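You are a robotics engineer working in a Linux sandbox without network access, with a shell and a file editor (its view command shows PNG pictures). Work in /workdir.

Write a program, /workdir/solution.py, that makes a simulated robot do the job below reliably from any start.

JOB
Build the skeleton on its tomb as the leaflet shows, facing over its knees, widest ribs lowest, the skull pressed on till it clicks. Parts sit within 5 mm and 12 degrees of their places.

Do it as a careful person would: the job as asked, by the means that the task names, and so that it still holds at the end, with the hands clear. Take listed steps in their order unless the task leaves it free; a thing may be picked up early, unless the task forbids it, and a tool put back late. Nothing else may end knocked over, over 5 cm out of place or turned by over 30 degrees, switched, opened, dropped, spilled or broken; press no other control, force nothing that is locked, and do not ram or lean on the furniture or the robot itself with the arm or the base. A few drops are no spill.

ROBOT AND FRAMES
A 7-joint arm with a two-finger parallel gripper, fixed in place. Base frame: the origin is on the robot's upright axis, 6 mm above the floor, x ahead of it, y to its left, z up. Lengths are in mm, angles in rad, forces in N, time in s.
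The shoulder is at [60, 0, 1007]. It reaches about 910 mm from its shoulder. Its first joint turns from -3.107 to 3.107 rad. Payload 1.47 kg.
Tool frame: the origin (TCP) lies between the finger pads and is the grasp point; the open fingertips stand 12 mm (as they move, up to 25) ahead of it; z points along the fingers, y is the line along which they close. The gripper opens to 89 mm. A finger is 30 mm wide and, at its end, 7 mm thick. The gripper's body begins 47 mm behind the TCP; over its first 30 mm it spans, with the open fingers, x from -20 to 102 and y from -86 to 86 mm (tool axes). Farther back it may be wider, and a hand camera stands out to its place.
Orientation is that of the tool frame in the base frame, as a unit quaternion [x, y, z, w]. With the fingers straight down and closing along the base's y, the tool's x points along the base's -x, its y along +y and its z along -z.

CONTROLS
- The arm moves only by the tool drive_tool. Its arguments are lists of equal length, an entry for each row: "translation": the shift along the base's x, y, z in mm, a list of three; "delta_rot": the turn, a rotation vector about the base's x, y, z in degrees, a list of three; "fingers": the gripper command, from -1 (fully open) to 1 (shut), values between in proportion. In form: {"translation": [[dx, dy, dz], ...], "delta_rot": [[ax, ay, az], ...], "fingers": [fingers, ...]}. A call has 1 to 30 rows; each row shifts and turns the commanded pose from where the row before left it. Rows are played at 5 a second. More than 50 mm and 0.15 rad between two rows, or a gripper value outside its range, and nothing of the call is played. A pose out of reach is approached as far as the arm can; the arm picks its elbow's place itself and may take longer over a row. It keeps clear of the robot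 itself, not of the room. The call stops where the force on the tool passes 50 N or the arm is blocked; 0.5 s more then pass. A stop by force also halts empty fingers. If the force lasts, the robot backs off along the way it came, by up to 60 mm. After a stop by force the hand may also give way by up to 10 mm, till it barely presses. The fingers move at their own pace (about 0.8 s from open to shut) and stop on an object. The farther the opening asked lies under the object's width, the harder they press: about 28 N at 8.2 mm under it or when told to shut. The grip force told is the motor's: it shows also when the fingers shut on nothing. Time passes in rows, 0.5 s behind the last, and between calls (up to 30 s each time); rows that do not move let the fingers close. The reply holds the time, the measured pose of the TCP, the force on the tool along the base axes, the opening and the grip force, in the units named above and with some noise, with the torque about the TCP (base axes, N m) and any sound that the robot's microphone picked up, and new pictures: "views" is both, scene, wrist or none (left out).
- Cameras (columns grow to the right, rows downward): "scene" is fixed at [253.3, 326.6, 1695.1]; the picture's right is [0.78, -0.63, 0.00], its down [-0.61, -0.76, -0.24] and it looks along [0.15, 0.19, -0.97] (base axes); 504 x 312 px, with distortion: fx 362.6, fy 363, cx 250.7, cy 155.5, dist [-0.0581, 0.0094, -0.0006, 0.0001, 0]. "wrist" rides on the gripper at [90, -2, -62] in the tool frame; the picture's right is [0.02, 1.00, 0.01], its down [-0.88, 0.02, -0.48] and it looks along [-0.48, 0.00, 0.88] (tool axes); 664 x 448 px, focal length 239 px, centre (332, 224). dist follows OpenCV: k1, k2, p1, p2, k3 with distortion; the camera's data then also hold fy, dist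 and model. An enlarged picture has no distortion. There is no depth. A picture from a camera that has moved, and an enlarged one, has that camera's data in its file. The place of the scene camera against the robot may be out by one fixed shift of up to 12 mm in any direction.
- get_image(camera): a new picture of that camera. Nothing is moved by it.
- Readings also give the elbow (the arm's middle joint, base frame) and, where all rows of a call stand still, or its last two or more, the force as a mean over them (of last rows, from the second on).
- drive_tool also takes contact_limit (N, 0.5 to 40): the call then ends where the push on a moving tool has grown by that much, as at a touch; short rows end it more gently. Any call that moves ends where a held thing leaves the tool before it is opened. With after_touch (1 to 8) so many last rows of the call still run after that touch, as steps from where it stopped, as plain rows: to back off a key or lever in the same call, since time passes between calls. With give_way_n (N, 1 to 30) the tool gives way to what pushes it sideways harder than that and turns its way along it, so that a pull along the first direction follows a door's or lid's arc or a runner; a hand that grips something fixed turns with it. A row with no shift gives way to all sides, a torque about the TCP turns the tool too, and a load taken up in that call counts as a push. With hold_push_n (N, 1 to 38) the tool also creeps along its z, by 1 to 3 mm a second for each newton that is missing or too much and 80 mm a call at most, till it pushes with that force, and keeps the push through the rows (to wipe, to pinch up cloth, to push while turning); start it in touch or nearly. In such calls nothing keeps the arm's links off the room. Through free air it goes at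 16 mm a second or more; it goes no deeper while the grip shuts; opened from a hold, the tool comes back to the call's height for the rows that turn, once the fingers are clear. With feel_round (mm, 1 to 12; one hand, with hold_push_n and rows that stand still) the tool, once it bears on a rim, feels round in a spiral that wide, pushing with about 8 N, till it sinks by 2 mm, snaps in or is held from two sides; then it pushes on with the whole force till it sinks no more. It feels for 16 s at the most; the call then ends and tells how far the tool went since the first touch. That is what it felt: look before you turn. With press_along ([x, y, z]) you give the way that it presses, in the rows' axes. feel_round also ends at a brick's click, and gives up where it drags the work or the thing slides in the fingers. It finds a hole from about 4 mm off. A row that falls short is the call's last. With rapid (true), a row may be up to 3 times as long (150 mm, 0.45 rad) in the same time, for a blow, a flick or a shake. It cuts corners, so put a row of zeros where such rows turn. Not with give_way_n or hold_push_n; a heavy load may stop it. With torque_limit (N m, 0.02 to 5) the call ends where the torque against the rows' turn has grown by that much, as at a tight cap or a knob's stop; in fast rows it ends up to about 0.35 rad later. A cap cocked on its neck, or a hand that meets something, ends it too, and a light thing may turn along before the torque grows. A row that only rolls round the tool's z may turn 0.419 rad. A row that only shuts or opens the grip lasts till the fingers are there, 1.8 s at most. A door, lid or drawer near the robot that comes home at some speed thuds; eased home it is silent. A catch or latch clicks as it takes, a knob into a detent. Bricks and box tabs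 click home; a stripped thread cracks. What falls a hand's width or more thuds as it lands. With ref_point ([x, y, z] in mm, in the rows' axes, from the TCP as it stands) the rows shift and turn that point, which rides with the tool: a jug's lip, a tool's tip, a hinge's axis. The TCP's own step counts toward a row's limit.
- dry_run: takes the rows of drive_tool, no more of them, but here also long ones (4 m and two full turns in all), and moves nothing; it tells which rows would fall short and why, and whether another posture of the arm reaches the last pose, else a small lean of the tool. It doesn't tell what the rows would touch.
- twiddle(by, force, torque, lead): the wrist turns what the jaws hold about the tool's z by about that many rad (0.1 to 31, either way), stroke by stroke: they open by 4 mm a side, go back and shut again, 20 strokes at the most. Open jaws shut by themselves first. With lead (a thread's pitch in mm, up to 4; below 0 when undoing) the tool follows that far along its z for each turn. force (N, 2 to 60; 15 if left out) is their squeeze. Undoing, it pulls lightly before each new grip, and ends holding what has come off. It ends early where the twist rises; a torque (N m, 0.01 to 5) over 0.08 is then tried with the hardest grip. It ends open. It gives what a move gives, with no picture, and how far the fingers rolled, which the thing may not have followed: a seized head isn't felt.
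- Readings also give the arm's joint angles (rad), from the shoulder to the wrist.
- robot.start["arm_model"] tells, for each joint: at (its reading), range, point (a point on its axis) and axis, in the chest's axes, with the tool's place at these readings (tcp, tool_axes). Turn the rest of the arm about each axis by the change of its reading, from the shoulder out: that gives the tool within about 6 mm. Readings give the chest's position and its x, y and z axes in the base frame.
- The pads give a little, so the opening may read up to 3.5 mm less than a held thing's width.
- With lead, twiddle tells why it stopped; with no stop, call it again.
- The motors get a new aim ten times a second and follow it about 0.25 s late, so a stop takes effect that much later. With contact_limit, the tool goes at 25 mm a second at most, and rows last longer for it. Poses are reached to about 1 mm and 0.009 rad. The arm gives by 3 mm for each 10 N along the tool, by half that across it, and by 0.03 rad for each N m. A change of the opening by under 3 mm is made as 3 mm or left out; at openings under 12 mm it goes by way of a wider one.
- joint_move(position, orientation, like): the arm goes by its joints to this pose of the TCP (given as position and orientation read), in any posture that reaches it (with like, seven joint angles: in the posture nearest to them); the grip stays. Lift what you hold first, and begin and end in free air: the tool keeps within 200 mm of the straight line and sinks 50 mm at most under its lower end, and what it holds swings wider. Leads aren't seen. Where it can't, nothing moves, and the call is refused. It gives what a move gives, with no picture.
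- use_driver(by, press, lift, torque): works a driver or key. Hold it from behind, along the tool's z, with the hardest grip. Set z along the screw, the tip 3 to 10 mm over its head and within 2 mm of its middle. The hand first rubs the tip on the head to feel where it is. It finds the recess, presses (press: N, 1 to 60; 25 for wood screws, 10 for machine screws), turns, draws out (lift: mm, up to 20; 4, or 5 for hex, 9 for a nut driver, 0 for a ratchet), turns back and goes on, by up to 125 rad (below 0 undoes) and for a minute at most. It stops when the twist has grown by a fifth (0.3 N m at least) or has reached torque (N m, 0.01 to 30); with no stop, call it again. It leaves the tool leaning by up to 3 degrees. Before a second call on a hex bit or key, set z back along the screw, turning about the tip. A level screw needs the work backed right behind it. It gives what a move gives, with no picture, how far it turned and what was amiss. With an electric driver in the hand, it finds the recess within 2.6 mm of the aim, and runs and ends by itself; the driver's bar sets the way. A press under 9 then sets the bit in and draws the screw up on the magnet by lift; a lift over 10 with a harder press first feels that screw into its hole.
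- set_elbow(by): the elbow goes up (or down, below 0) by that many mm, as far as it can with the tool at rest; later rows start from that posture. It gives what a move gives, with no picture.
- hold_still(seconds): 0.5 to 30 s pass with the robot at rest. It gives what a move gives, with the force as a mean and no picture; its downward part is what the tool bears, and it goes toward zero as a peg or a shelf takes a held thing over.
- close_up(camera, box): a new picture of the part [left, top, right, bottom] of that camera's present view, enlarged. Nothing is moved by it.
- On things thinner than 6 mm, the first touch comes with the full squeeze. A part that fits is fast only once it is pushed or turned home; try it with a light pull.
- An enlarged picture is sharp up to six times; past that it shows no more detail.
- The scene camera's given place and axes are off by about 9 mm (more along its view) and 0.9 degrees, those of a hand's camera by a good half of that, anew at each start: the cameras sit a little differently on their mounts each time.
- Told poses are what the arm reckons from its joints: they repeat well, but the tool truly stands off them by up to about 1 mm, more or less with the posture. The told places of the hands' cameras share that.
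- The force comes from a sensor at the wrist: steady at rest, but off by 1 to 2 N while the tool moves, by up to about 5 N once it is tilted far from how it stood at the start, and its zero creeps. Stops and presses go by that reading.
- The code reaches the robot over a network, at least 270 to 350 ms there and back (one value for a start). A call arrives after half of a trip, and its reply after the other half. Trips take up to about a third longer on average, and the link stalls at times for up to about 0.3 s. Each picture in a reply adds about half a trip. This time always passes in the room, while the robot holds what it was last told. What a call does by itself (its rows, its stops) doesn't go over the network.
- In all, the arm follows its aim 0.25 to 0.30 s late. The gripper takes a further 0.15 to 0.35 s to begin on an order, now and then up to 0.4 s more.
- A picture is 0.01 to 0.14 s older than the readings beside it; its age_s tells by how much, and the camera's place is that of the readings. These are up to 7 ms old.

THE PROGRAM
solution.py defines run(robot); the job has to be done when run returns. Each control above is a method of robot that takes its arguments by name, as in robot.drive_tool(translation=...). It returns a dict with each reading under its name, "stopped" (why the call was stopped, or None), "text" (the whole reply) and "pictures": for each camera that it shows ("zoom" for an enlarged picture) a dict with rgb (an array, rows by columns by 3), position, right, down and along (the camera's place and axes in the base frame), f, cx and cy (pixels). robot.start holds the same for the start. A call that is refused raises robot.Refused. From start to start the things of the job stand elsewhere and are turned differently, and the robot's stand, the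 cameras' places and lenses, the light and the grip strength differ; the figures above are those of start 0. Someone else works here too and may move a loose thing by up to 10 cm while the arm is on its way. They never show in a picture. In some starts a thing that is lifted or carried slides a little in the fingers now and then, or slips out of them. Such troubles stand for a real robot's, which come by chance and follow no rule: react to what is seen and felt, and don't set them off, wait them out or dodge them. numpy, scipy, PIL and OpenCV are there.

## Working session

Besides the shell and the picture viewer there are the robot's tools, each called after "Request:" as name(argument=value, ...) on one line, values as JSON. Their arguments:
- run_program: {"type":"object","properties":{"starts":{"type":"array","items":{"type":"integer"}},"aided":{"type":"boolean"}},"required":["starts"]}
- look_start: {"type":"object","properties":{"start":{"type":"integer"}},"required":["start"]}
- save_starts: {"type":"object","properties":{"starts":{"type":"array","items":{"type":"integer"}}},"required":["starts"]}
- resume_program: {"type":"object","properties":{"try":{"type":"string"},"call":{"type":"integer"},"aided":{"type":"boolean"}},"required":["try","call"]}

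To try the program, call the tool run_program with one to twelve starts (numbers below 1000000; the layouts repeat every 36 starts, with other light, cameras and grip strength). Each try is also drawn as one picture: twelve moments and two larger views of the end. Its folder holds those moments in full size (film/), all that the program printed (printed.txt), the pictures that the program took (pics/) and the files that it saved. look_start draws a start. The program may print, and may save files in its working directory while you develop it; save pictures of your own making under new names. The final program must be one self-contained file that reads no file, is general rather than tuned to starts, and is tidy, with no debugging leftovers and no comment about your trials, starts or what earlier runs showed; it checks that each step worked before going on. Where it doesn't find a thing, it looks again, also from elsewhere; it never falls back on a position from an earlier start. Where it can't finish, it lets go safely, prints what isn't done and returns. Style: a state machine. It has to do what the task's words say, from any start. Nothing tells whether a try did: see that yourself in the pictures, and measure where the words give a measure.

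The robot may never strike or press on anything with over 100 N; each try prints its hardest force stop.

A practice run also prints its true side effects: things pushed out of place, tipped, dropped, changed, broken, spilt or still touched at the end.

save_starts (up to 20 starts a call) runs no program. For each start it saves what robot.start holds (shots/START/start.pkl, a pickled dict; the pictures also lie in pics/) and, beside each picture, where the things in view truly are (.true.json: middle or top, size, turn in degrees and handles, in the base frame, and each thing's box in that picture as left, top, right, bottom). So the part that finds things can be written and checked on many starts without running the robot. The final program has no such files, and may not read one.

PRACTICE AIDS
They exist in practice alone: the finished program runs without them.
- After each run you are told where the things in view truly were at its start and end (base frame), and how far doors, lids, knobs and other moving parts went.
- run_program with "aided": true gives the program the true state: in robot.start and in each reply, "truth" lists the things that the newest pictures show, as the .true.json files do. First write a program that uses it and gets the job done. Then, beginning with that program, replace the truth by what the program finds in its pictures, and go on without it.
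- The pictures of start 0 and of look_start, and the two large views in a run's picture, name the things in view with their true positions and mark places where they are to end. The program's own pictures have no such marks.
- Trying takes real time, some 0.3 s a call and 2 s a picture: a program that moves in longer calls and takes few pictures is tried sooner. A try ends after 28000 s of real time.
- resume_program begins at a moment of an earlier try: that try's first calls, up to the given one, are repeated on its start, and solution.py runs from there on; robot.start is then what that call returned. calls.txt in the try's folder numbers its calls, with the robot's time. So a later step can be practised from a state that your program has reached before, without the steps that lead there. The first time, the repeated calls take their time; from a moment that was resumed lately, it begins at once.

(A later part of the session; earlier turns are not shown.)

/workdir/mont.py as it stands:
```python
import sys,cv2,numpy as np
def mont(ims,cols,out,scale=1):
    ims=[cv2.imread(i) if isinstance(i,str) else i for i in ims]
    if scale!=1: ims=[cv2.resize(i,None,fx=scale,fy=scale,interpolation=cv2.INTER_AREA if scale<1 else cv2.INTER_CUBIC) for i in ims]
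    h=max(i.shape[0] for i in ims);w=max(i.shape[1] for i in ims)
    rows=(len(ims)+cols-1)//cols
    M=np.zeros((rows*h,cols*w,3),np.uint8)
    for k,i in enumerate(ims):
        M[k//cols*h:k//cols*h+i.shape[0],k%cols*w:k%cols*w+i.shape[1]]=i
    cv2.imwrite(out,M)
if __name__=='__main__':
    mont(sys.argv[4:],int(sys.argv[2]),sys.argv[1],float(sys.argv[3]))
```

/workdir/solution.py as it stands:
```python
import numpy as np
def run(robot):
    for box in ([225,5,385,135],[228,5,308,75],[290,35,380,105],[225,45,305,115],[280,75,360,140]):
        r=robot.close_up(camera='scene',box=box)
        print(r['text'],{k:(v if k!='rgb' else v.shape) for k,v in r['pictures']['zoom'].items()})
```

View /workdir/tmp/m.png

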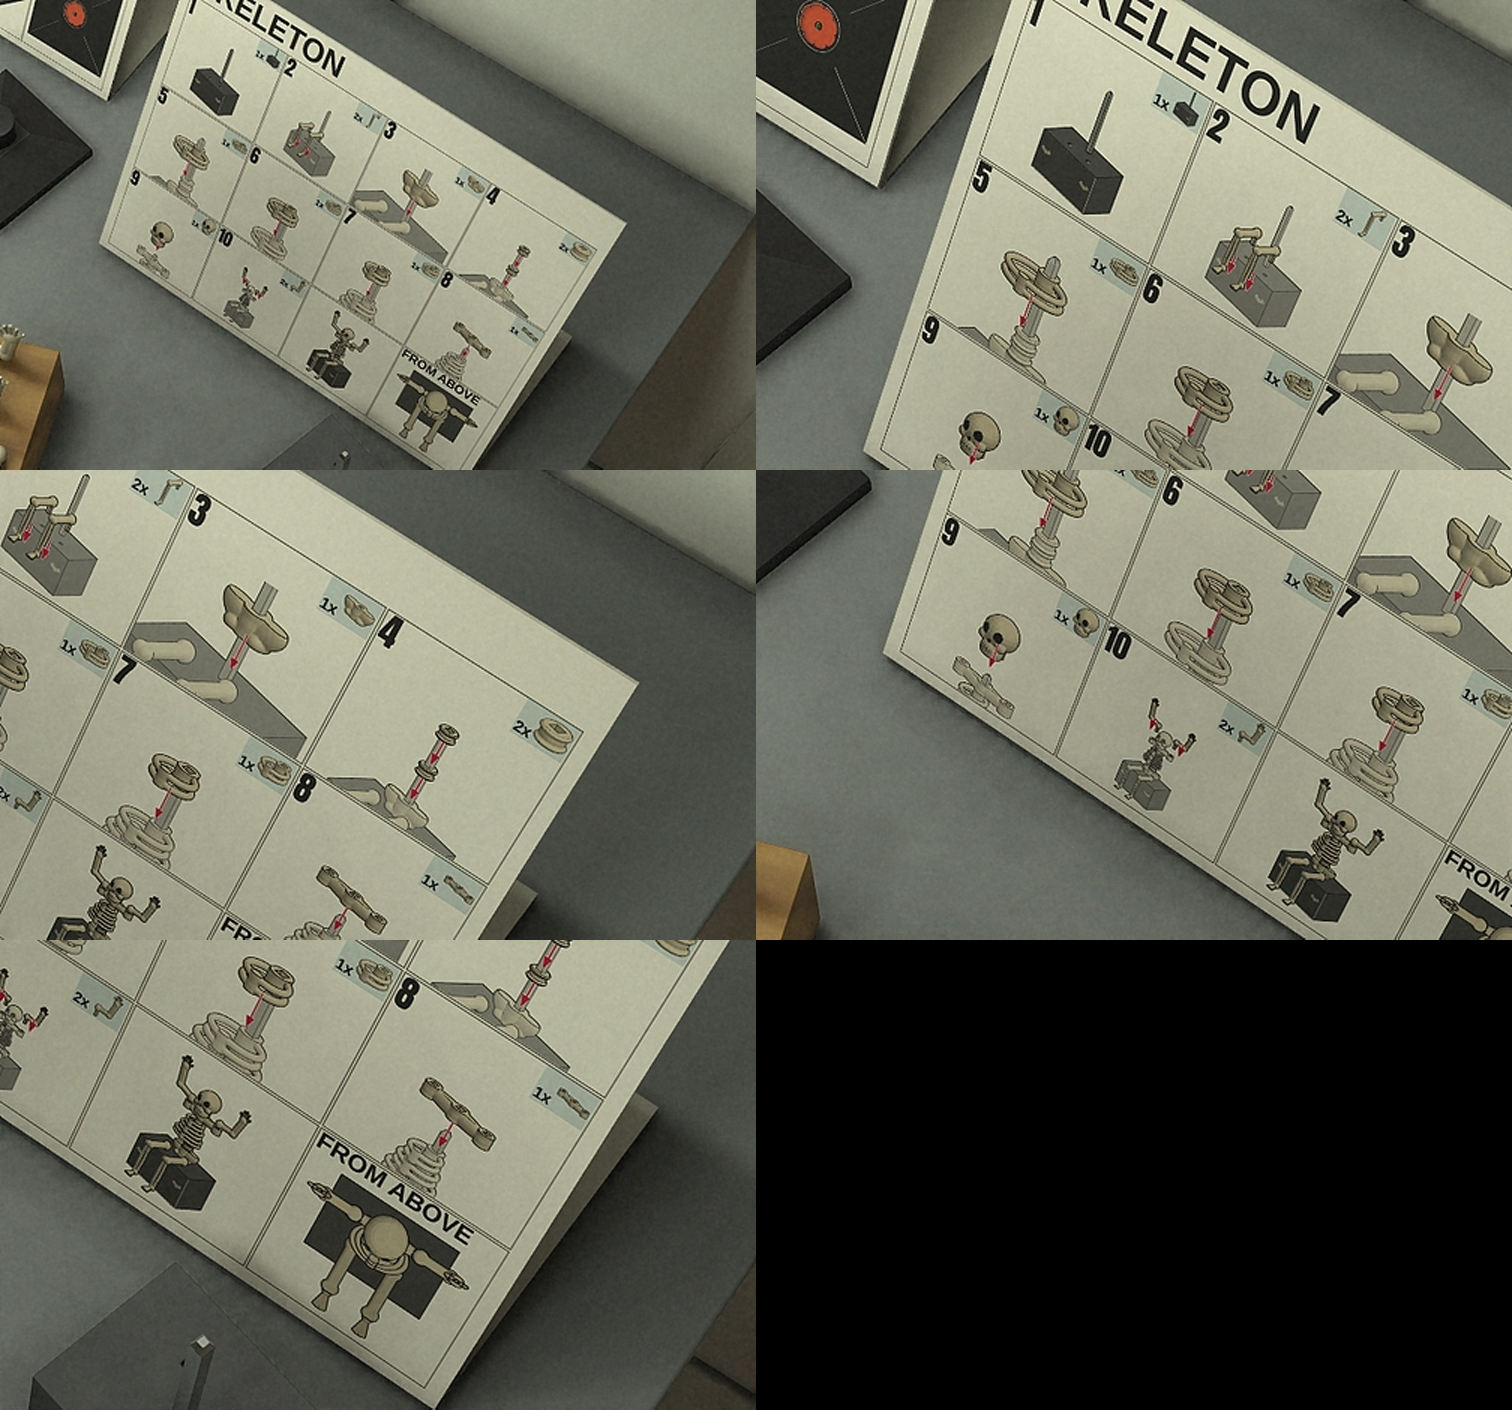

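View /workdir/runs/004_start2/film.png

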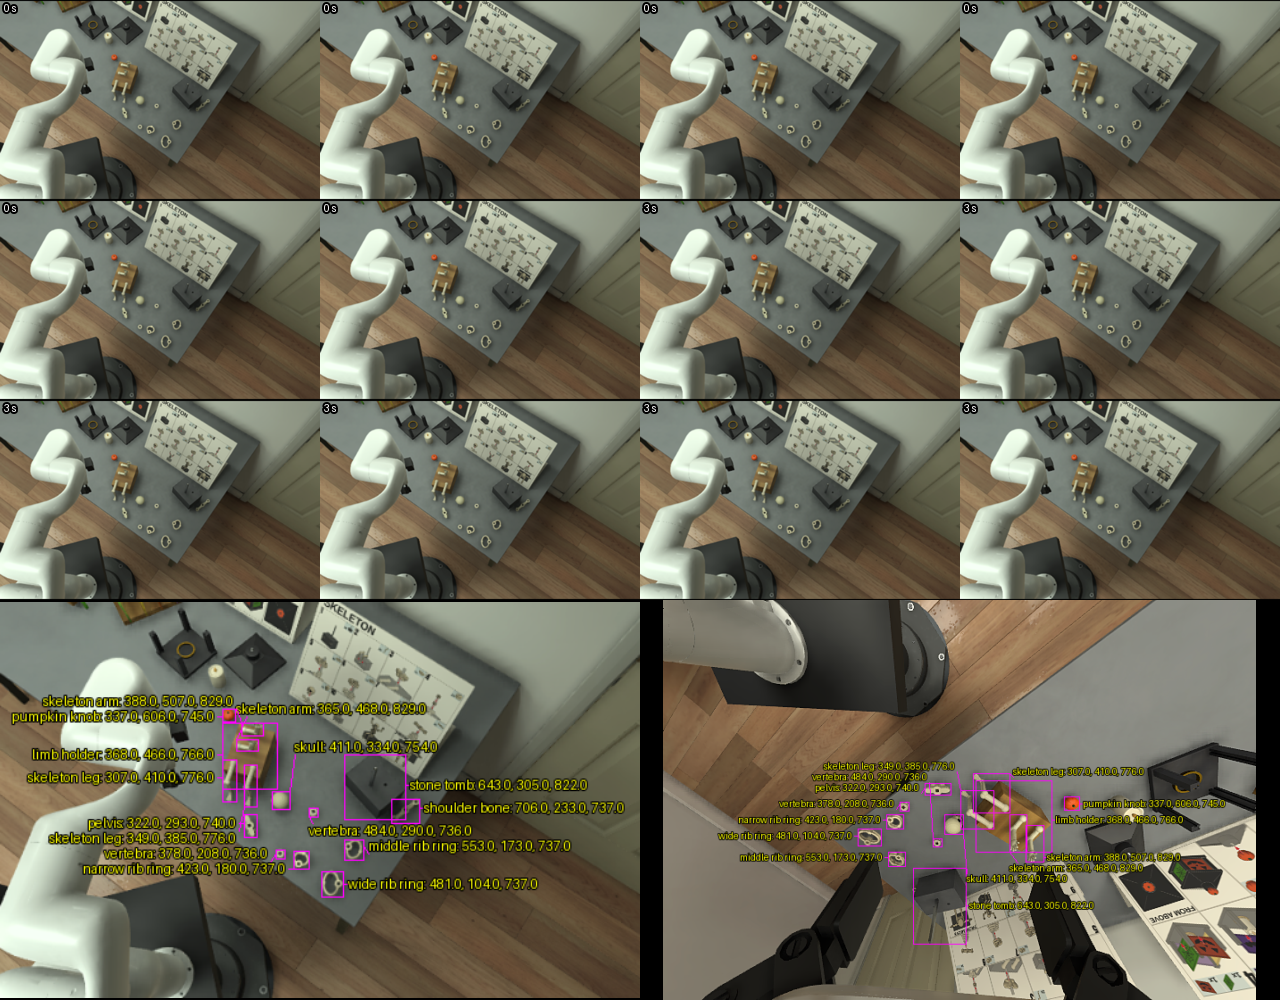

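```bash
cd /workdir; python3 - <<'E'
import json,pickle,numpy as np
for s in range(24):
    d=pickle.load(open(f'/workdir/shots/{s}/start.pkl','rb'))
    T={}
    for c in('scene','wrist'):
        for t in json.load(open(f'/workdir/shots/{s}/pics/000_{c}.true.json'))['things']:
            T[(t['name'],tuple(t['centre']))]=t
    T=list(T.values())
    g=lambda n:[t for t in T if t['name']==n]
    tb=g('stone tomb');h=g('limb holder');l=g('skeleton leg')
    w=d['pictures']['wrist']
    print(s,len(T),'tcp',d['position'],'tomb',[(t['centre'][:2],t['yaw'],t['size'],t['foot_top_z']) for t in tb],'leg',l[0]['centre'][:2] if l else None,l[0]['yaw'] if l else None, 'tilts',sorted(set(t['tilt'] for t in T)), 'wf',w['f'],np.round(w['position']-d['position'],1),np.round(w['along'],2), w.get('dist'), w['rgb'].shape,d['pictures']['scene']['rgb'].shape)
E
```

```text
0 13 tcp [429.5, 146.6, 1041.9] tomb [([404.0, 500.0], -55.0, [116.0, 77.0, 172.0], [734.0, 906.0])] leg [248.0, 603.0] -46.0 tilts [0, 3] wf 238.7 [-88.7  -2.2  62.1] [ 0.48  0.   -0.88] None (448, 664, 3) (312, 504, 3)
1 14 tcp [223.2, 383.9, 1086.6] tomb [([257.0, 416.0], -26.0, [129.0, 86.0, 192.0], [735.0, 928.0])] leg [148.0, 626.0] -46.0 tilts [0, 3] wf 257.1 [-90.   -4.6  63.7] [ 0.52  0.03 -0.85] None (448, 664, 3) (312, 504, 3)
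2 15 tcp [224.1, 353.5, 1094.2] tomb [([643.0, 305.0], 115.0, [124.0, 83.0, 184.0], [730.0, 914.0])] leg [307.0, 410.0] -31.0 tilts [0, 3] wf 223.8 [-91.8   1.2  62.1] [ 0.46 -0.01 -0.89] None (448, 664, 3) (312, 504, 3)
3 13 tcp [428.7, 174.7, 1070.9] tomb [([284.0, 417.0], -58.0, [119.0, 80.0, 178.0], [736.0, 914.0])] leg [189.0, 527.0] -34.0 tilts [0, 3] wf 252.3 [-90.7  -0.3  59.4] [ 0.51  0.03 -0.86] None (448, 664, 3) (312, 504, 3)
4 14 tcp [261.4, 385.7, 1082.1] tomb [([538.0, 410.0], -133.0, [126.0, 84.0, 187.0], [732.0, 919.0])] leg [336.0, 574.0] -52.0 tilts [0, 3] wf 259.3 [-92.4  -1.9  64.4] [ 0.51 -0.04 -0.86] None (448, 664, 3) (312, 504, 3)
5 16 tcp [284.4, 376.3, 1055.5] tomb [([510.0, 379.0], 101.0, [120.0, 80.0, 179.0], [740.0, 919.0])] leg [240.0, 464.0] -38.0 tilts [0, 3] wf 249.6 [-87.4  -3.2  63.3] [ 0.48 -0.05 -0.88] None (448, 664, 3) (312, 504, 3)
6 14 tcp [63.0, 491.7, 1126.1] tomb [([436.0, 419.0], -63.0, [125.0, 83.0, 186.0], [750.0, 935.0])] leg [302.0, 569.0] -71.0 tilts [0, 3] wf 218.2 [-84.    0.7  60.4] [ 0.51 -0.   -0.86] None (448, 664, 3) (312, 504, 3)
7 15 tcp [140.0, 334.0, 1045.1] tomb [([264.0, 398.0], 102.0, [128.0, 85.0, 191.0], [740.0, 931.0])] leg [140.0, 515.0] -43.0 tilts [0, 3] wf 232.6 [-93.3  -4.8  62.3] [ 0.59  0.05 -0.81] None (448, 664, 3) (312, 504, 3)
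8 16 tcp [72.6, 402.6, 1027.0] tomb [([351.0, 459.0], -135.0, [115.0, 77.0, 171.0], [749.0, 920.0])] leg [237.0, 524.0] -20.0 tilts [0, 3] wf 248.0 [-83.6  -4.5  59.8] [ 0.54  0.06 -0.84] None (448, 664, 3) (312, 504, 3)
9 14 tcp [414.4, 206.5, 1027.5] tomb [([325.0, 357.0], -91.0, [111.0, 74.0, 166.0], [735.0, 901.0])] leg [158.0, 459.0] -56.0 tilts [0, 3] wf 234.8 [-91.9  -5.5  64.4] [ 0.52 -0.03 -0.85] None (448, 664, 3) (312, 504, 3)
10 16 tcp [329.9, 344.0, 1015.6] tomb [([367.0, 444.0], -137.0, [130.0, 87.0, 193.0], [740.0, 933.0])] leg [245.0, 511.0] -39.0 tilts [0, 3] wf 268.0 [-90.4   2.9  58.8] [ 0.57  0.06 -0.82] None (448, 664, 3) (312, 504, 3)
11 14 tcp [447.7, 268.4, 1109.0] tomb [([434.0, 389.0], -57.0, [125.0, 83.0, 186.0], [739.0, 926.0])] leg [279.0, 490.0] -48.0 tilts [0, 3] wf 231.3 [-91.1  -3.2  63.8] [ 0.46 -0.04 -0.89] None (448, 664, 3) (312, 504, 3)
12 13 tcp [376.6, 107.4, 1120.8] tomb [([413.0, 423.0], 12.0, [112.0, 75.0, 167.0], [750.0, 917.0])] leg [269.0, 576.0] -51.0 tilts [0, 3] wf 222.9 [-88.8   2.9  59.5] [ 0.46  0.04 -0.89] None (448, 664, 3) (312, 504, 3)
13 14 tcp [231.7, 309.5, 1110.9] tomb [([318.0, 471.0], 51.0, [113.0, 75.0, 168.0], [744.0, 912.0])] leg [196.0, 559.0] -30.0 tilts [0, 3] wf 225.1 [-92.1   2.1  61.8] [ 0.59  0.05 -0.81] None (448, 664, 3) (312, 504, 3)
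14 13 tcp [354.2, 233.3, 1116.8] tomb [([359.0, 424.0], -114.0, [128.0, 85.0, 191.0], [738.0, 929.0])] leg [197.0, 603.0] -48.0 tilts [0, 3] wf 219.0 [-86.2   1.6  62. ] [ 0.46 -0.04 -0.89] None (448, 664, 3) (312, 504, 3)
15 15 tcp [55.2, 421.5, 1102.7] tomb [([137.0, 566.0], -133.0, [115.0, 77.0, 171.0], [734.0, 905.0])] leg [211.0, 475.0] -42.0 tilts [0, 3] wf 250.0 [-87.7  -5.7  64.1] [ 0.58  0.06 -0.81] None (448, 664, 3) (312, 504, 3)
16 15 tcp [1.0, 526.6, 1041.2] tomb [([518.0, 412.0], -5.0, [124.0, 83.0, 185.0], [741.0, 926.0])] leg [296.0, 486.0] -46.0 tilts [0, 3] wf 228.9 [-86.6  -5.6  60.5] [ 0.48 -0.05 -0.87] None (448, 664, 3) (312, 504, 3)
17 13 tcp [443.4, 90.0, 1113.3] tomb [([388.0, 398.0], 126.0, [127.0, 85.0, 189.0], [749.0, 938.0])] leg [221.0, 520.0] -51.0 tilts [0, 3] wf 259.9 [-91.5   2.6  64.3] [ 0.46  0.05 -0.89] None (448, 664, 3) (312, 504, 3)
18 14 tcp [157.7, 361.1, 1092.5] tomb [([381.0, 376.0], -72.0, [127.0, 85.0, 189.0], [742.0, 930.0])] leg [231.0, 536.0] -36.0 tilts [0, 3] wf 240.8 [-85.4  -5.2  60.8] [ 0.47  0.04 -0.88] None (448, 664, 3) (312, 504, 3)
19 15 tcp [77.5, 348.8, 1014.1] tomb [([327.0, 386.0], -136.0, [122.0, 81.0, 181.0], [736.0, 917.0])] leg [205.0, 593.0] -50.0 tilts [0, 3] wf 256.1 [-85.9  -1.3  60. ] [ 0.59  0.06 -0.81] None (448, 664, 3) (312, 504, 3)
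20 13 tcp [-3.6, 417.9, 1083.6] tomb [([455.0, 433.0], -107.0, [111.0, 74.0, 166.0], [746.0, 911.0])] leg [380.0, 553.0] -43.0 tilts [0, 3] wf 242.2 [-92.8   3.9  65. ] [ 0.47  0.01 -0.88] None (448, 664, 3) (312, 504, 3)
21 16 tcp [209.8, 408.8, 1027.5] tomb [([373.0, 427.0], -142.0, [123.0, 82.0, 183.0], [739.0, 921.0])] leg [249.0, 513.0] -57.0 tilts [0, 3] wf 217.0 [-92.5  -1.9  63.8] [ 0.47 -0.05 -0.88] None (448, 664, 3) (312, 504, 3)
22 13 tcp [389.5, 36.2, 1048.2] tomb [([512.0, 320.0], -45.0, [123.0, 82.0, 183.0], [737.0, 920.0])] leg [374.0, 464.0] -60.0 tilts [0, 3] wf 239.5 [-85.2   3.9  65.1] [ 0.57  0.05 -0.82] None (448, 664, 3) (312, 504, 3)
23 13 tcp [421.0, 248.5, 1096.0] tomb [([210.0, 434.0], -37.0, [114.0, 76.0, 170.0], [746.0, 916.0])] leg [240.0, 655.0] -70.0 tilts [0, 3] wf 218.1 [-91.4   4.4  62.7] [ 0.48  0.03 -0.87] None (448, 664, 3) (312, 504, 3)
```

```bash
cd /workdir; python3 mont.py tmp/m.png 3 1 $(for i in 12 13 14 15 16 17 18 19 20 21 22 23; do echo shots/$i/pics/000_scene.png; done); python3 - <<'E'
import json,pickle,numpy as np,cv2
import sys; sys.path.insert(0,'/workdir')
from mont import mont
ims=[]
for s in range(24):
    d=pickle.load(open(f'/workdir/shots/{s}/start.pkl','rb'))
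    T={}
    for c in('scene','wrist'):
        for t in json.load(open(f'/workdir/shots/{s}/pics/000_{c}.true.json'))['things']:
            T[(t['name'],tuple(t['centre']))]=t
    im=np.full((300,300,3),255,np.uint8)
    P=lambda x,y:(int((x+50)/3),int(299-(y+50)/3))
    cv2.circle(im,P(60,0),5,(0,0,255),-1)
    for r in (300,500,700): cv2.circle(im,P(60,0),r//3,(200,200,255),1)
    cv2.circle(im,P(*d['position'][:2]),4,(0,180,0),-1)
    for t in T.values():
        a=np.radians(t['yaw']);R=np.array([[np.cos(a),-np.sin(a)],[np.sin(a),np.cos(a)]])
        c=np.array(t['centre'][:2]);h=np.array(t['size'][:2])/2
        pts=[P(*(c+R@(h*k))) for k in([1,1],[1,-1],[-1,-1],[-1,1])]
        cv2.polylines(im,[np.array(pts)],True,(255,0,0) if 'tomb' in t['name'] else (0,0,0))
        if 'tomb' in t['name']: cv2.line(im,P(*c),P(*(c+R@[0,-70])),(255,0,0),2)
    cv2.putText(im,str(s),(5,20),0,.7,(0,0,0));cv2.rectangle(im,(0,0),(299,299),(128,128,128))
    ims.append(im)
mont(ims,6,'/workdir/tmp/lay.png')
E
```

```text
(no output)
```

View /workdir/tmp/m.png

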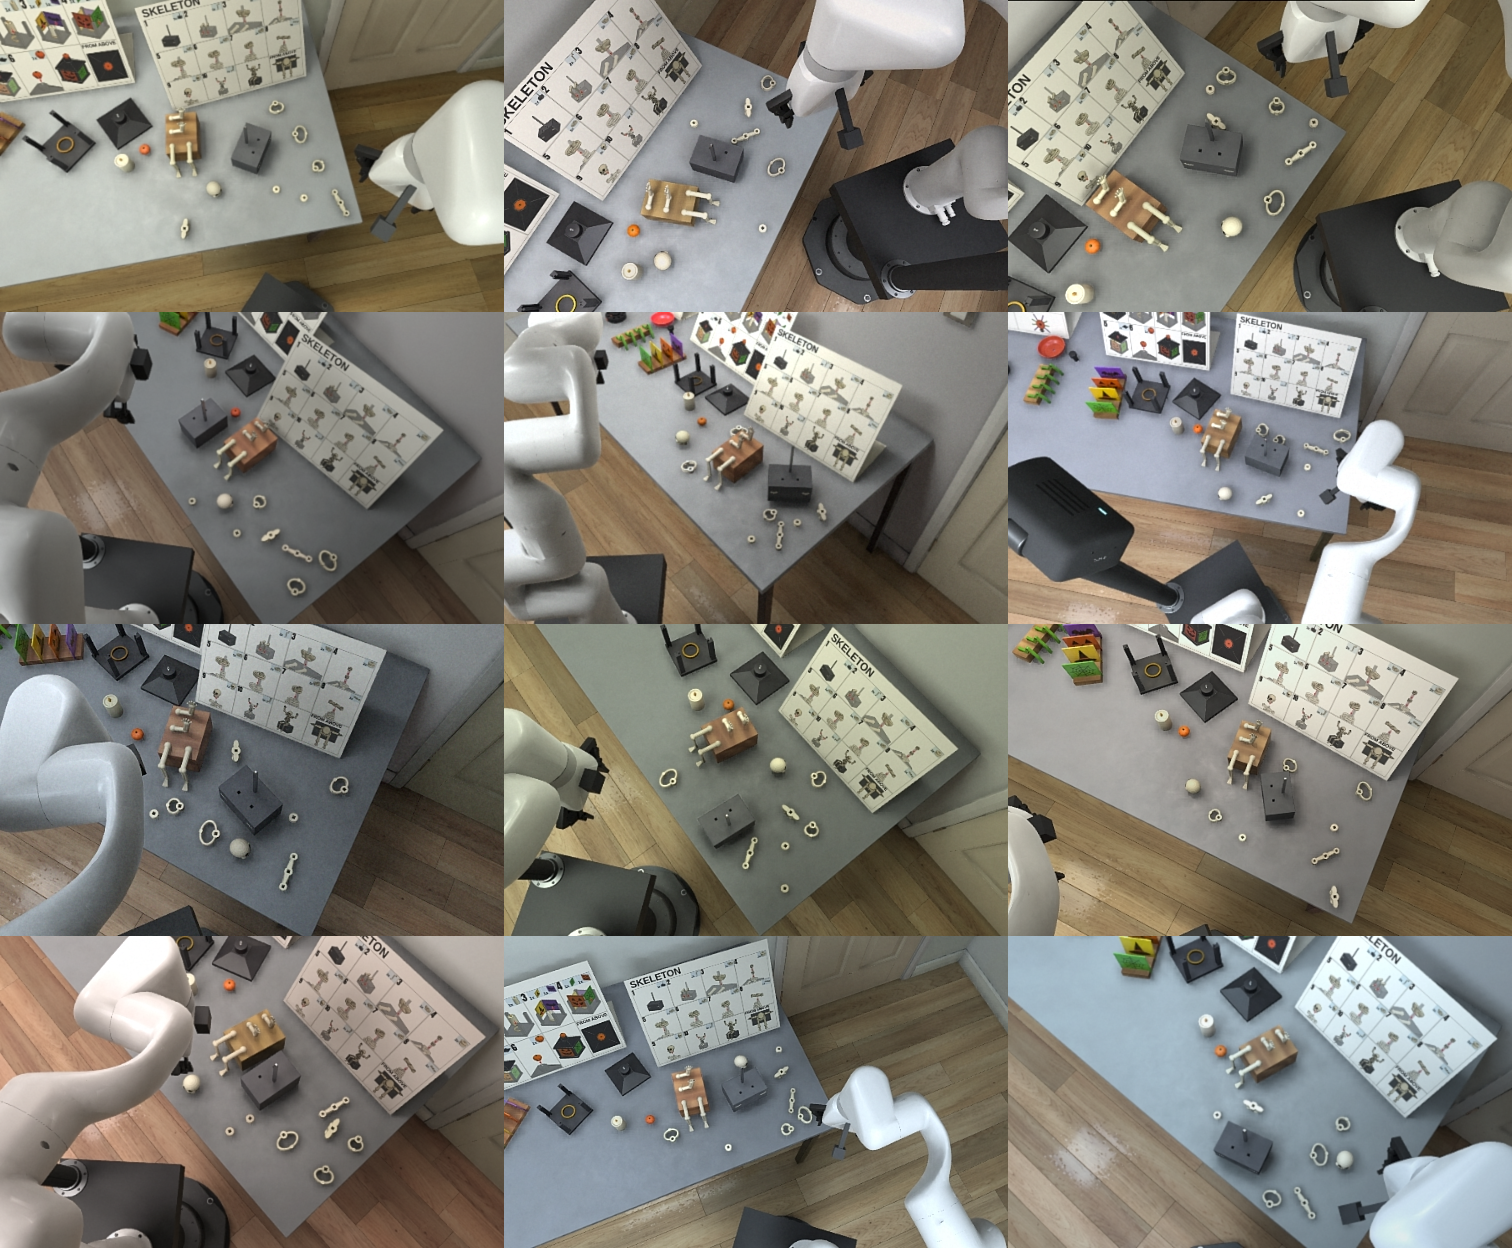

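View /workdir/tmp/lay.png

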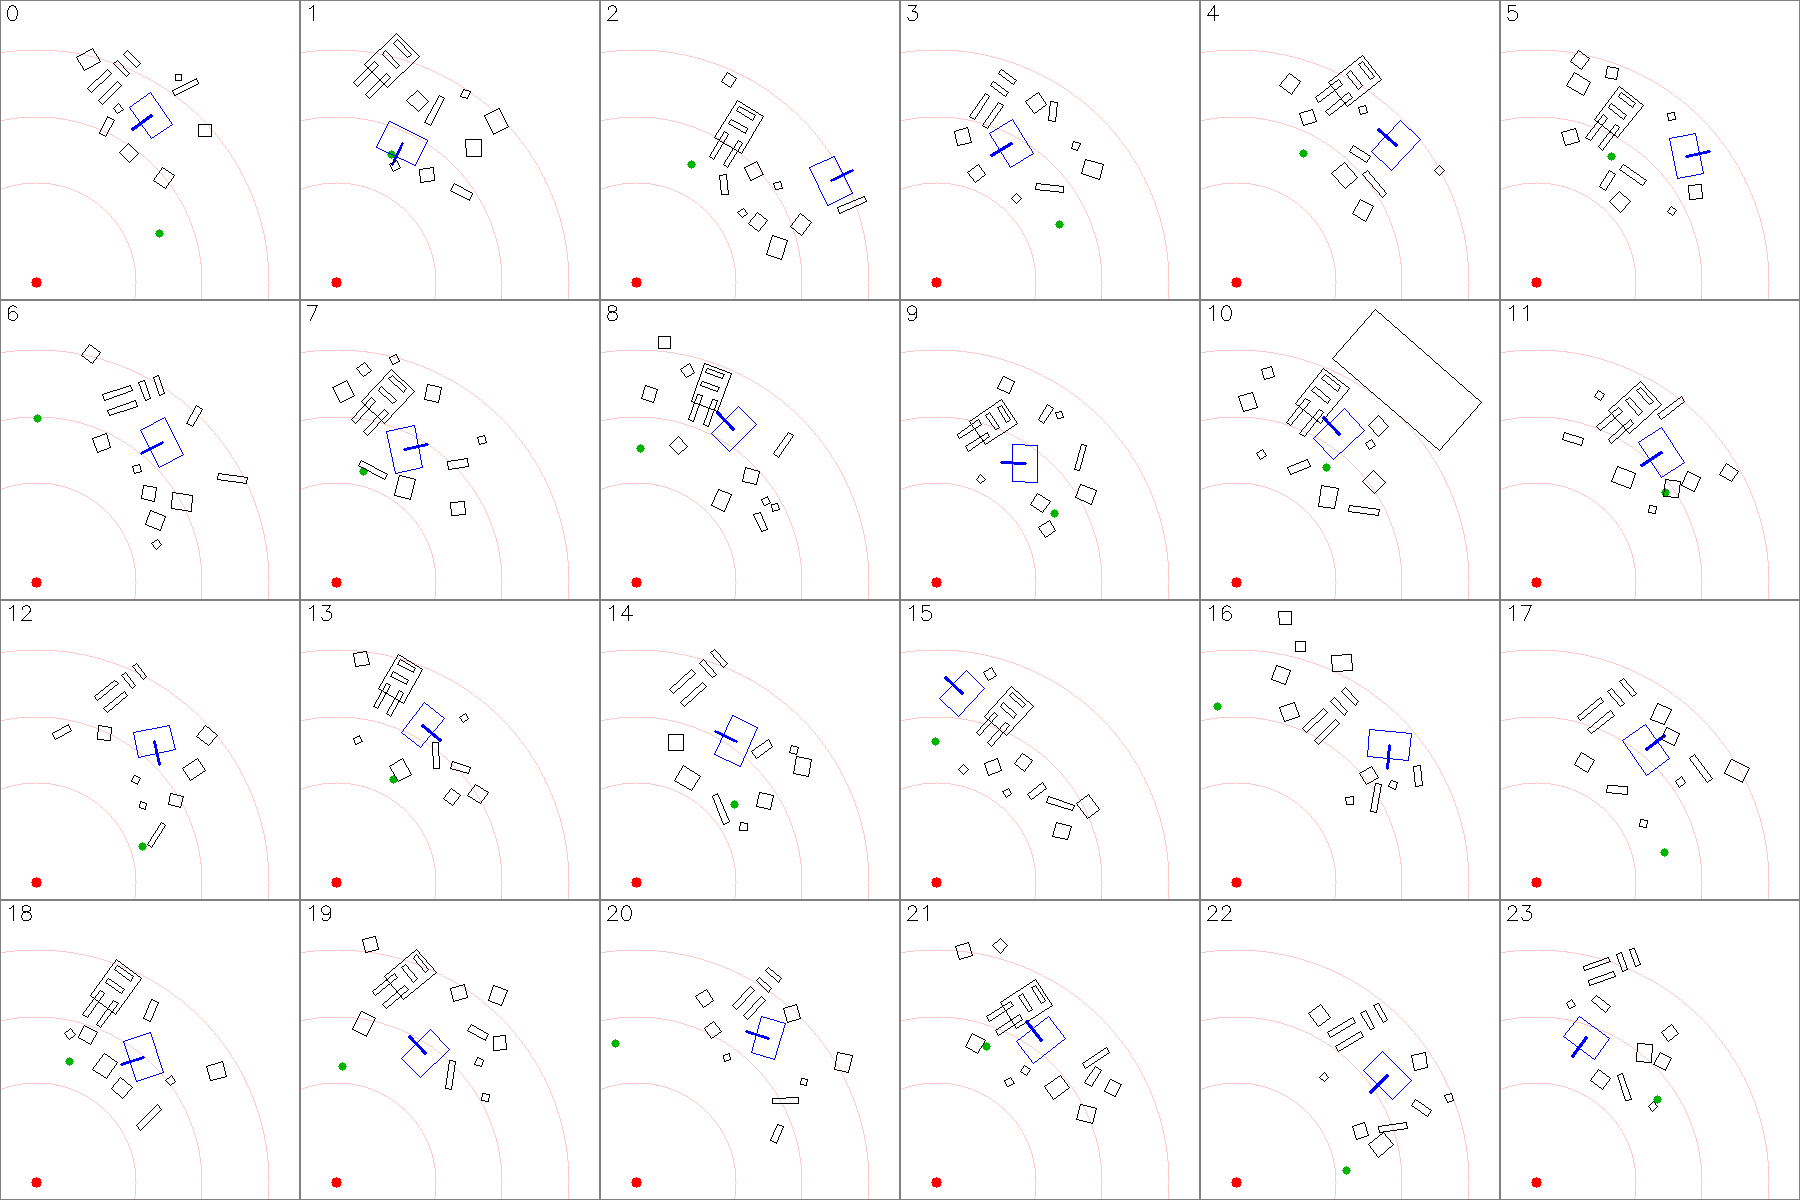

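```bash
cd /workdir; mkdir -p dev; cat > dev/base0.py <<'E'
import numpy as np, pickle, time
from scipy.spatial.transform import Rotation as Rot
def down(yaw,tilt=0.0):
    "tool pointing down, camera side (tool x) toward base heading yaw+180"
    return Rot.from_euler('z',yaw,degrees=True).as_matrix()@Rot.from_euler('y',-tilt,degrees=True).as_matrix()@np.diag([-1.,1,-1])
class Bot:
    def __init__(s,robot):
        s.r=robot; s.g=-1; s.upd(robot.start); s.log=[]
        w=robot.start['pictures']['wrist']
        s.cp=s.R.T@(w['position']-s.p); s.cR=s.R.T@np.array([w['right'],w['down'],w['along']]).T; s.f=w['f']
    def upd(s,r):
        s.last=r
        if 'position' in r:
            s.p=np.array(r['position']); s.R=Rot.from_quat(r['orientation']).as_matrix()
        return r
    def go(s,p,R=None,g=None,step=45,still=0,**kw):
        R=s.R if R is None else R
        if g is not None: s.g=g
        d=np.array(p,float)-s.p; rv=Rot.from_matrix(R@s.R.T).as_rotvec()
        n=int(max(1,np.ceil(np.linalg.norm(d)/step),np.ceil(np.linalg.norm(rv)/0.14)))
        rows=[(d/n,np.degrees(rv)/n)]*n+[(np.zeros(3),np.zeros(3))]*still
        for i in range(0,len(rows),30):
            c=rows[i:i+30]
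            r=s.upd(s.r.drive_tool(translation=[x[0].tolist() for x in c],delta_rot=[x[1].tolist() for x in c],fingers=[s.g]*len(c),**kw))
            if r['stopped']: print('STOP',r['stopped']); break
        return r
    def proj(s,X):
        c=s.cR.T@(s.R.T@(np.array(X)-s.p)-s.cp)
        return np.array([332+s.f*c[0]/c[2],224+s.f*c[1]/c[2]]),c[2]
    def zoom(s,X,size,tag=''):
        uv,z=s.proj(X); h=max(448/6,size*s.f/z)/2; w=h*664/448
        u=np.clip(uv[0],w,664-w);v=np.clip(uv[1],h,448-h)
        r=s.r.close_up(camera='wrist',box=[u-w,v-h,u+w,v+h])
        s.log.append(dict(tag=tag,pic=r['pictures']['zoom'],p=s.p.copy(),R=s.R.copy(),q=s.last.get('joint angles'),truth=r.get('truth')))
        return r
    def pic(s,tag=''):
        r=s.r.get_image(camera='wrist')
        s.log.append(dict(tag=tag,pic=r['pictures']['wrist'],p=s.p.copy(),R=s.R.copy(),q=s.last.get('joint angles'),truth=r.get('truth')))
        return r
    def save(s): pickle.dump(s.log,open('log.pkl','wb'))
E
cat > dev/e1.py <<'E'
def run(robot):
    b=Bot(robot)
    T=robot.start['truth']
    print(T)
    tomb=np.array([538,410,826.]); 
    r=b.go([420,330,1050],down(40));print(r['text']);print({k:v for k,v in r.items() if k not in('pictures','text')})
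    r=b.pic('ov');print(r['text'],r.keys())
    # tomb
    for yaw in (-43,2,47,92,137):
        R=down(yaw); a=np.radians(yaw); u=np.array([np.cos(a),np.sin(a),0])
        r=b.go(tomb*[1,1,0]+[0,0,960]-60*u,R,still=2);print(r['text'])
        b.pic('tomb'); r=b.zoom(tomb,230,'tomb')
    print(r['text'],r.keys())
    hold=np.array([390,590,810.])
    for yaw in (128,83,38,-7,-52):
        R=down(yaw); a=np.radians(yaw); u=np.array([np.cos(a),np.sin(a),0])
        r=b.go(hold*[1,1,0]+[0,0,960]-70*u,R,still=2);print(r['text'])
        b.zoom(hold,200,'hold')
    b.save()
E
cat dev/base0.py dev/e1.py > solution.py; cat shots/4/pics/000_scene.true.json
```

```text
{"time_s": 0.0, "things": [{"name": "stone tomb", "centre": [538.0, 410.0, 825.0], "size": [126.0, 84.0, 187.0], "yaw": -133.0, "tilt": 0, "foot_top_z": [732.0, 919.0], "box": [248, 138, 296, 203]}, {"name": "pelvis", "centre": [430.0, 385.0, 742.0], "size": [61.0, 23.0, 21.0], "yaw": 145.0, "tilt": 0, "foot_top_z": [732.0, 753.0], "box": [224, 200, 250, 211]}, {"name": "vertebra", "centre": [668.0, 336.0, 737.0], "size": [22.0, 22.0, 12.0], "yaw": -43.0, "tilt": 0, "foot_top_z": [732.0, 743.0], "box": [328, 169, 337, 178]}, {"name": "vertebra", "centre": [440.0, 516.0, 737.0], "size": [22.0, 22.0, 12.0], "yaw": -163.0, "tilt": 0, "foot_top_z": [732.0, 743.0], "box": [209, 152, 218, 161]}, {"name": "wide rib ring", "centre": [384.0, 321.0, 739.0], "size": [60.0, 49.0, 15.0], "yaw": 132.0, "tilt": 0, "foot_top_z": [732.0, 746.0], "box": [222, 229, 247, 250]}, {"name": "middle rib ring", "centre": [439.0, 216.0, 739.0], "size": [50.0, 45.0, 15.0], "yaw": -120.0, "tilt": 0, "foot_top_z": [732.0, 746.0], "box": [268, 257, 288, 280]}, {"name": "narrow rib ring", "centre": [274.0, 495.0, 739.0], "size": [39.0, 42.0, 15.0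], "yaw": 106.0, "tilt": 0, "foot_top_z": [732.0, 746.0], "box": [151, 190, 165, 206]}, {"name": "shoulder bone", "centre": [474.0, 295.0, 739.0], "size": [88.0, 18.0, 14.0], "yaw": -49.0, "tilt": 0, "foot_top_z": [732.0, 745.0], "box": [254, 221, 291, 239]}, {"name": "skeleton leg", "centre": [336.0, 574.0, 778.0], "size": [17.0, 89.0, 82.0], "yaw": -52.0, "tilt": 3, "foot_top_z": [735.0, 822.0], "box": [151, 133, 168, 174]}, {"name": "skeleton arm", "centre": [413.0, 607.0, 832.0], "size": [58.0, 16.0, 84.0], "yaw": -52.0, "tilt": 3, "foot_top_z": [788.0, 875.0], "box": [169, 114, 191, 125]}, {"name": "skeleton leg", "centre": [367.0, 534.0, 778.0], "size": [17.0, 89.0, 82.0], "yaw": -52.0, "tilt": 3, "foot_top_z": [735.0, 822.0], "box": [171, 141, 189, 182]}, {"name": "skeleton arm", "centre": [449.0, 636.0, 832.0], "size": [58.0, 16.0, 84.0], "yaw": -52.0, "tilt": 3, "foot_top_z": [788.0, 875.0], "box": [177, 96, 200, 108]}, {"name": "skull", "centre": [221.0, 596.0, 756.0], "size": [43.0, 46.0, 48.0], "yaw": 143.0, "tilt": 0, "foot_top_z": [732.0, 780.0], "box": [105, 162, 125, 182]}, {"name": "limb holder", "centre": [415.0, 604.0, 768.0], "size": [94.0, 131.0, 73.0], "yaw": -52.0, "tilt": 0, "foot_top_z": [732.0, 805.0], "box": [153, 92, 215, 163]}]}
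```

Request:
run_program(starts=[4], aided=true)

```text
start 4: the program ran to its end; ended at 27 s after 27 calls; force stops 0; side effects: none; picture: runs/005_start4/film.png
truly, at the start (base frame, mm): stone tomb middle [538.0, 410.0, 825.0], turned -133.0 degrees; pelvis middle [430.0, 385.0, 742.0], turned 145.0 degrees; vertebra middle [668.0, 336.0, 737.0], turned -43.0 degrees; vertebra middle [440.0, 516.0, 737.0], turned -163.0 degrees; wide rib ring middle [384.0, 321.0, 739.0], turned 132.0 degrees; middle rib ring middle [439.0, 216.0, 739.0], turned -120.0 degrees; narrow rib ring middle [274.0, 495.0, 739.0], turned 106.0 degrees; shoulder bone middle [474.0, 295.0, 739.0], turned -49.0 degrees; skeleton leg middle [336.0, 574.0, 778.0], turned -52.0 degrees; skeleton arm middle [413.0, 607.0, 832.0], turned -52.0 degrees; skeleton leg middle [367.0, 534.0, 778.0], turned -52.0 degrees; skeleton arm middle [449.0, 636.0, 832.0], turned -52.0 degrees; skull middle [221.0, 596.0, 756.0], turned 143.0 degrees; limb holder middle [415.0, 604.0, 768.0], turned -52.0 degrees
truly, at the end (base frame, mm): stone tomb middle [538.0, 410.0, 825.0], turned -133.0 degrees; pelvis middle [430.0, 385.0, 742.0], turned 145.0 degrees; vertebra middle [668.0, 336.0, 737.0], turned -43.0 degrees; vertebra middle [440.0, 516.0, 737.0], turned -163.0 degrees; wide rib ring middle [384.0, 321.0, 739.0], turned 132.0 degrees; middle rib ring middle [439.0, 216.0, 739.0], turned -120.0 degrees; narrow rib ring middle [274.0, 495.0, 739.0], turned 106.0 degrees; shoulder bone middle [474.0, 295.0, 739.0], turned -49.0 degrees; skeleton leg middle [336.0, 574.0, 778.0], turned -52.0 degrees; skeleton arm middle [413.0, 607.0, 832.0], turned -52.0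 degrees; skeleton leg middle [367.0, 534.0, 778.0], turned -52.0 degrees; skeleton arm middle [449.0, 636.0, 832.0], turned -52.0 degrees; skull middle [221.0, 596.0, 756.0], turned 143.0 degrees; limb holder middle [415.0, 604.0, 768.0], turned -52.0 degrees; skeleton leaflet middle [705.0, 638.0, 872.0], turned -41.0 degrees; pumpkin knob middle [366.0, 735.0, 746.0], turned 98.0 degrees
ts end (1 is at the shoulder); short by 23.0 mm and 0.122 rad)
joints allow a turn about the tool's z of: [6.109, 0.0]
chest position: [-0.1, 0.0, 1007.0]
chest axes: [[1.0, 0.0, 0.0], [0.0, 1.0, 0.0], [0.0, 0.0, 1.0]]
time: 21.8
position: [457.3, 430.1, 959.3]
orientation: [-0.622, 0.783, 0.001, 0.0]
force: [-0.5, 0.0, -0.2]
wrist_torque: [-0.01, -0.08, 0.0]
opening: 88.8
gripper_force: 0.1
joint angles: [3.065, -1.119, -1.51, 1.459, -1.126, 1.672, -3.065]
elbow: [326.1, 32.0, 1138.1]
out of reach, approached as far as the arm can: row 3 (row 3: joint 1, 7 at its end (1 is at the shoulder); short by 32.0 mm and 0.035 rad)
joints allow a turn about the tool's z of: [6.109, 0.0]
chest position: [-0.1, 0.0, 1007.0]
chest axes: [[1.0, 0.0, 0.0], [0.0, 1.0, 0.0], [0.0, 0.0, 1.0]]
time: 23.4
position: [451.4, 434.2, 959.4]
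orientation: [-0.609, 0.793, 0.002, 0.004]
force: [0.0, 0.1, -0.1]
wrist_torque: [0.0, 0.0, -0.01]
opening: 88.8
gripper_force: 0.1
joint angles: [3.06, -1.005, -1.618, 1.487, -1.005, 1.567, -3.06]
elbow: [312.0, 31.9, 1162.0]
out of reach, approached as far as the arm can: row 1 (row 1: joint 1, 7 at its end (1 is at the shoulder); short by 27.0 mm and 0.105 rad)
joints allow a turn about the tool's z of: [6.109, 0.0]
chest position: [-0.1, 0.0, 1007.0]
chest axes: [[1.0, 0.0, 0.0], [0.0, 1.0, -0.0001], [0.0, 0.0001, 1.0]]
time: 25.0
position: [451.2, 434.2, 959.4]
orientation: [-0.606, 0.795, 0.002, 0.004]
force: [-0.1, -0.1, -0.1]
wrist_torque: [0.02, -0.02, -0.01]
opening: 88.8
gripper_force: 0.0
joint angles: [3.06, -1.004, -1.618, 1.487, -1.005, 1.567, -3.049]
elbow: [312.0, 31.9, 1162.0]
out of reach, approached as far as the arm can: row 1 (row 1: joint 1, 7 at its end (1 is at the shoulder); short by 18.0 mm and 0.122 rad)
joints allow a turn about the tool's z of: [6.109, 0.0]
chest position: [-0.1, 0.0, 1007.0]
chest axes: [[1.0, 0.0, 0.0], [0.0, 1.0, 0.0], [0.0, 0.0, 1.0]]
time: 26.7
position: [450.3, 434.9, 959.5]
orientation: [-0.602, 0.798, 0.003, 0.005]
force: [-0.5, 0.0, -0.4]
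wrist_torque: [0.0, -0.07, 0.0]
opening: 88.8
gripper_force: 0.0
joint angles: [3.06, -1.038, -1.581, 1.485, -1.044, 1.595, -3.025]
elbow: [315.9, 32.0, 1154.9]
out of reach, approached as far as the arm can: row 1 (row 1: joint 1, 7 at its end (1 is at the shoulder); short by 14.0 mm and 0.122 rad)
joints allow a turn about the tool's z of: [6.109, 0.0]
chest position: [-0.1, 0.0, 1007.0]
chest axes: [[1.0, 0.0, 0.0], [0.0, 1.0, 0.0], [0.0, 0.0, 1.0]]
```

```bash
cd /workdir; ls runs/005_start4; cut -c1-900 runs/005_start4/printed.txt | grep -v chest | head -90
```

```text
calls.txt
film
film.png
log.pkl
pics
printed.txt
solution.py
[{'name': 'stone tomb', 'centre': [538.0, 410.0, 825.0], 'size': [126.0, 84.0, 187.0], 'yaw': -133.0, 'tilt': 0, 'foot_top_z': [732.0, 919.0]}, {'name': 'pelvis', 'centre': [430.0, 385.0, 742.0], 'size': [61.0, 23.0, 21.0], 'yaw': 145.0, 'tilt': 0, 'foot_top_z': [732.0, 753.0]}, {'name': 'vertebra', 'centre': [668.0, 336.0, 737.0], 'size': [22.0, 22.0, 12.0], 'yaw': -43.0, 'tilt': 0, 'foot_top_z': [732.0, 743.0]}, {'name': 'vertebra', 'centre': [440.0, 516.0, 737.0], 'size': [22.0, 22.0, 12.0], 'yaw': -163.0, 'tilt': 0, 'foot_top_z': [732.0, 743.0]}, {'name': 'wide rib ring', 'centre': [384.0, 321.0, 739.0], 'size': [60.0, 49.0, 15.0], 'yaw': 132.0, 'tilt': 0, 'foot_top_z': [732.0, 746.0]}, {'name': 'middle rib ring', 'centre': [439.0, 216.0, 739.0], 'size': [50.0, 45.0, 15.0], 'yaw': -120.0, 'tilt': 0, 'foot_top_z': [732.0, 746.0]}, {'name': 'narrow rib ring', 'centre': [274.0, 495.0, 7
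time: 3.0
position: [420.0, 330.7, 1049.1]
orientation: [-0.343, 0.939, 0.002, -0.003]
force: [-0.5, -0.4, -0.3]
wrist_torque: [0.06, -0.06, -0.01]
opening: 88.8
gripper_force: 0.0
joint angles: [2.573, -0.628, -1.433, 1.724, -0.614, 1.529, -2.641]
elbow: [228.0, -46.0, 1248.0]
joints allow a turn about the tool's z of: [6.109, -0.698]
taken dict_keys(['stopped', 'text', 'taken', 'truth', 'pictures'])
time: 6.2
position: [474.5, 417.9, 984.9]
orientation: [0.184, 0.983, -0.001, 0.0]
force: [-0.4, -0.1, -0.5]
wrist_torque: [0.01, -0.06, 0.0]
opening: 88.8
gripper_force: 0.2
joint angles: [3.06, -1.005, -1.59, 1.391, -1.009, 1.653, -1.443]
elbow: [311.1, 32.0, 1163.1]
out of reach, approached as far as the arm can: row 9 (row 9: joint 1 at its end (1 is at the shoulder); short by 14.0 mm and 0.122 rad)
joints allow a turn about the tool's z of: [4.538, -1.571]
time: 9.1
position: [477.8, 408.0, 959.8]
orientation: [-0.019, 1.0, -0.001, 0.0]
force: [-0.3, 0.1, -0.1]
mean force: [-0.2, 0.08, -0.54]
wrist_torque: [-0.01, -0.04, 0.0]
opening: 88.8
gripper_force: 0.0
joint angles: [3.005, -1.065, -1.56, 1.468, -1.068, 1.63, -1.829]
elbow: [321.1, 17.1, 1150.0]
joints allow a turn about the tool's z of: [4.887, -1.222]
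time: 12.6
position: [496.4, 365.5, 959.6]
orientation: [-0.399, 0.917, 0.001, 0.002]
force: [-0.5, -0.2, -0.6]
mean force: [-0.5, -0.29, -0.63]
wrist_torque: [0.04, -0.07, 0.0]
opening: 88.8
gripper_force: 0.1
joint angles: [2.876, -1.131, -1.466, 1.543, -1.133, 1.676, -2.641]
elbow: [327.1, -17.9, 1137.1]
joints allow a turn about the tool's z of: [5.934, -0.349]
time: 15.3
position: [519.5, 358.1, 960.2]
orientation: [-0.584, 0.812, 0.003, 0.001]
force: [0.1, 0.4, -0.9]
wrist_torque: [-0.04, 0.02, 0.0]
opening: 88.8
gripper_force: 0.0
joint angles: [2.974, -1.45, -1.166, 1.454, -1.485, 1.979, -3.061]
elbow: [352.1, -0.9, 1062.9]
out of reach, approached as far as the arm can: row 4 (row 4: joint 7 at its end (1 is at the shoulder); short by 6.0 mm and 0.105 rad)
joints allow a turn about the tool's z of: [6.109, 0.0]
time: 17.4
position: [520.3, 357.4, 960.2]
orientation: [-0.584, 0.812, 0.002, 0.001]
force: [-0.3, -0.2, -0.4]
wrist_torque: [0.03, -0.04, 0.0]
opening: 88.8
gripper_force: 0.1
joint angles: [2.972, -1.449, -1.168, 1.454, -1.487, 1.979, -3.06]
elbow: [352.1, -0.9, 1062.9]
out of reach, approached as far as the arm can: row 1 (row 1: joint 7 at its end (1 is at the shoulder); short by 7.0 mm and 0.122 rad)
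joints allow a turn about the tool's z of: [6.109, 0.0]
1.85 times; it has an f, cx and cy of its own dict_keys(['stopped', 'text', '1.85 times; it has an f, cx and cy of its own', 'truth', 'pictures'])
time: 19.7
position: [519.2, 359.2, 960.0]
orientation: [-0.587, 0.81, 0.0, -0.002]
force: [-0.3, -0.3, -0.3]
wrist_torque: [0.06, -0.05, 0.0]
opening: 88.8
gripper_force: 0.2
joint angles: [3.009, -1.501, -1.105, 1.443, -1.555, 2.044, -3.065]
elbow: [354.0, 8.1, 1051.0]
out of reach, approached as far as the arm can: row 1 (row 1: joint 7 at its end (1 is at the shoulder); short by 23.0 mm and 0.122 rad)
joints allow a turn about the tool's z of: [6.109, 0.0]
time: 21.8
position: [457.3, 430.1, 959.3]
orientation: [-0.622, 0.783, 0.001, 0.0]
force: [-0.5, 0.0, -0.2]
wrist_torque: [-0.01, -0.08, 0.0]
opening: 88.8
gripper_force: 0.1
joint angles: [3.065, -1.119, -1.51, 1.459, -1.126, 1.672, -3.065]
elbow: [326.1, 32.0, 1138.1]
out of reach, approached as far as the arm can: row 3 (row 3: joint 1, 7 at its end (1 is at the shoulder); short by 32.0 mm and 0.035 rad)
joints allow a turn about the tool's z of: [6.109, 0.0]
```

```bash
cd /workdir; ls runs/005_start4/pics/*.png; python3 mont.py tmp/m.png 2 1.2 $(ls runs/005_start4/pics/*zoom.png | head -4) $(ls runs/005_start4/pics/*zoom.png | tail -1)  $(ls runs/005_start4/pics/*wrist.png | tail -1)
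```

```text
runs/005_start4/pics/000_scene.png
runs/005_start4/pics/000_wrist.png
runs/005_start4/pics/002_wrist.png
runs/005_start4/pics/005_wrist.png
runs/005_start4/pics/006_zoom.png
runs/005_start4/pics/008_wrist.png
runs/005_start4/pics/009_zoom.png
runs/005_start4/pics/012_wrist.png
runs/005_start4/pics/013_zoom.png
runs/005_start4/pics/015_wrist.png
runs/005_start4/pics/016_zoom.png
runs/005_start4/pics/018_wrist.png
runs/005_start4/pics/020_zoom.png
runs/005_start4/pics/022_zoom.png
runs/005_start4/pics/024_zoom.png
runs/005_start4/pics/027_zoom.png
runs/005_start4/pics/029_zoom.png
runs/005_start4/pics/031_zoom.png
```

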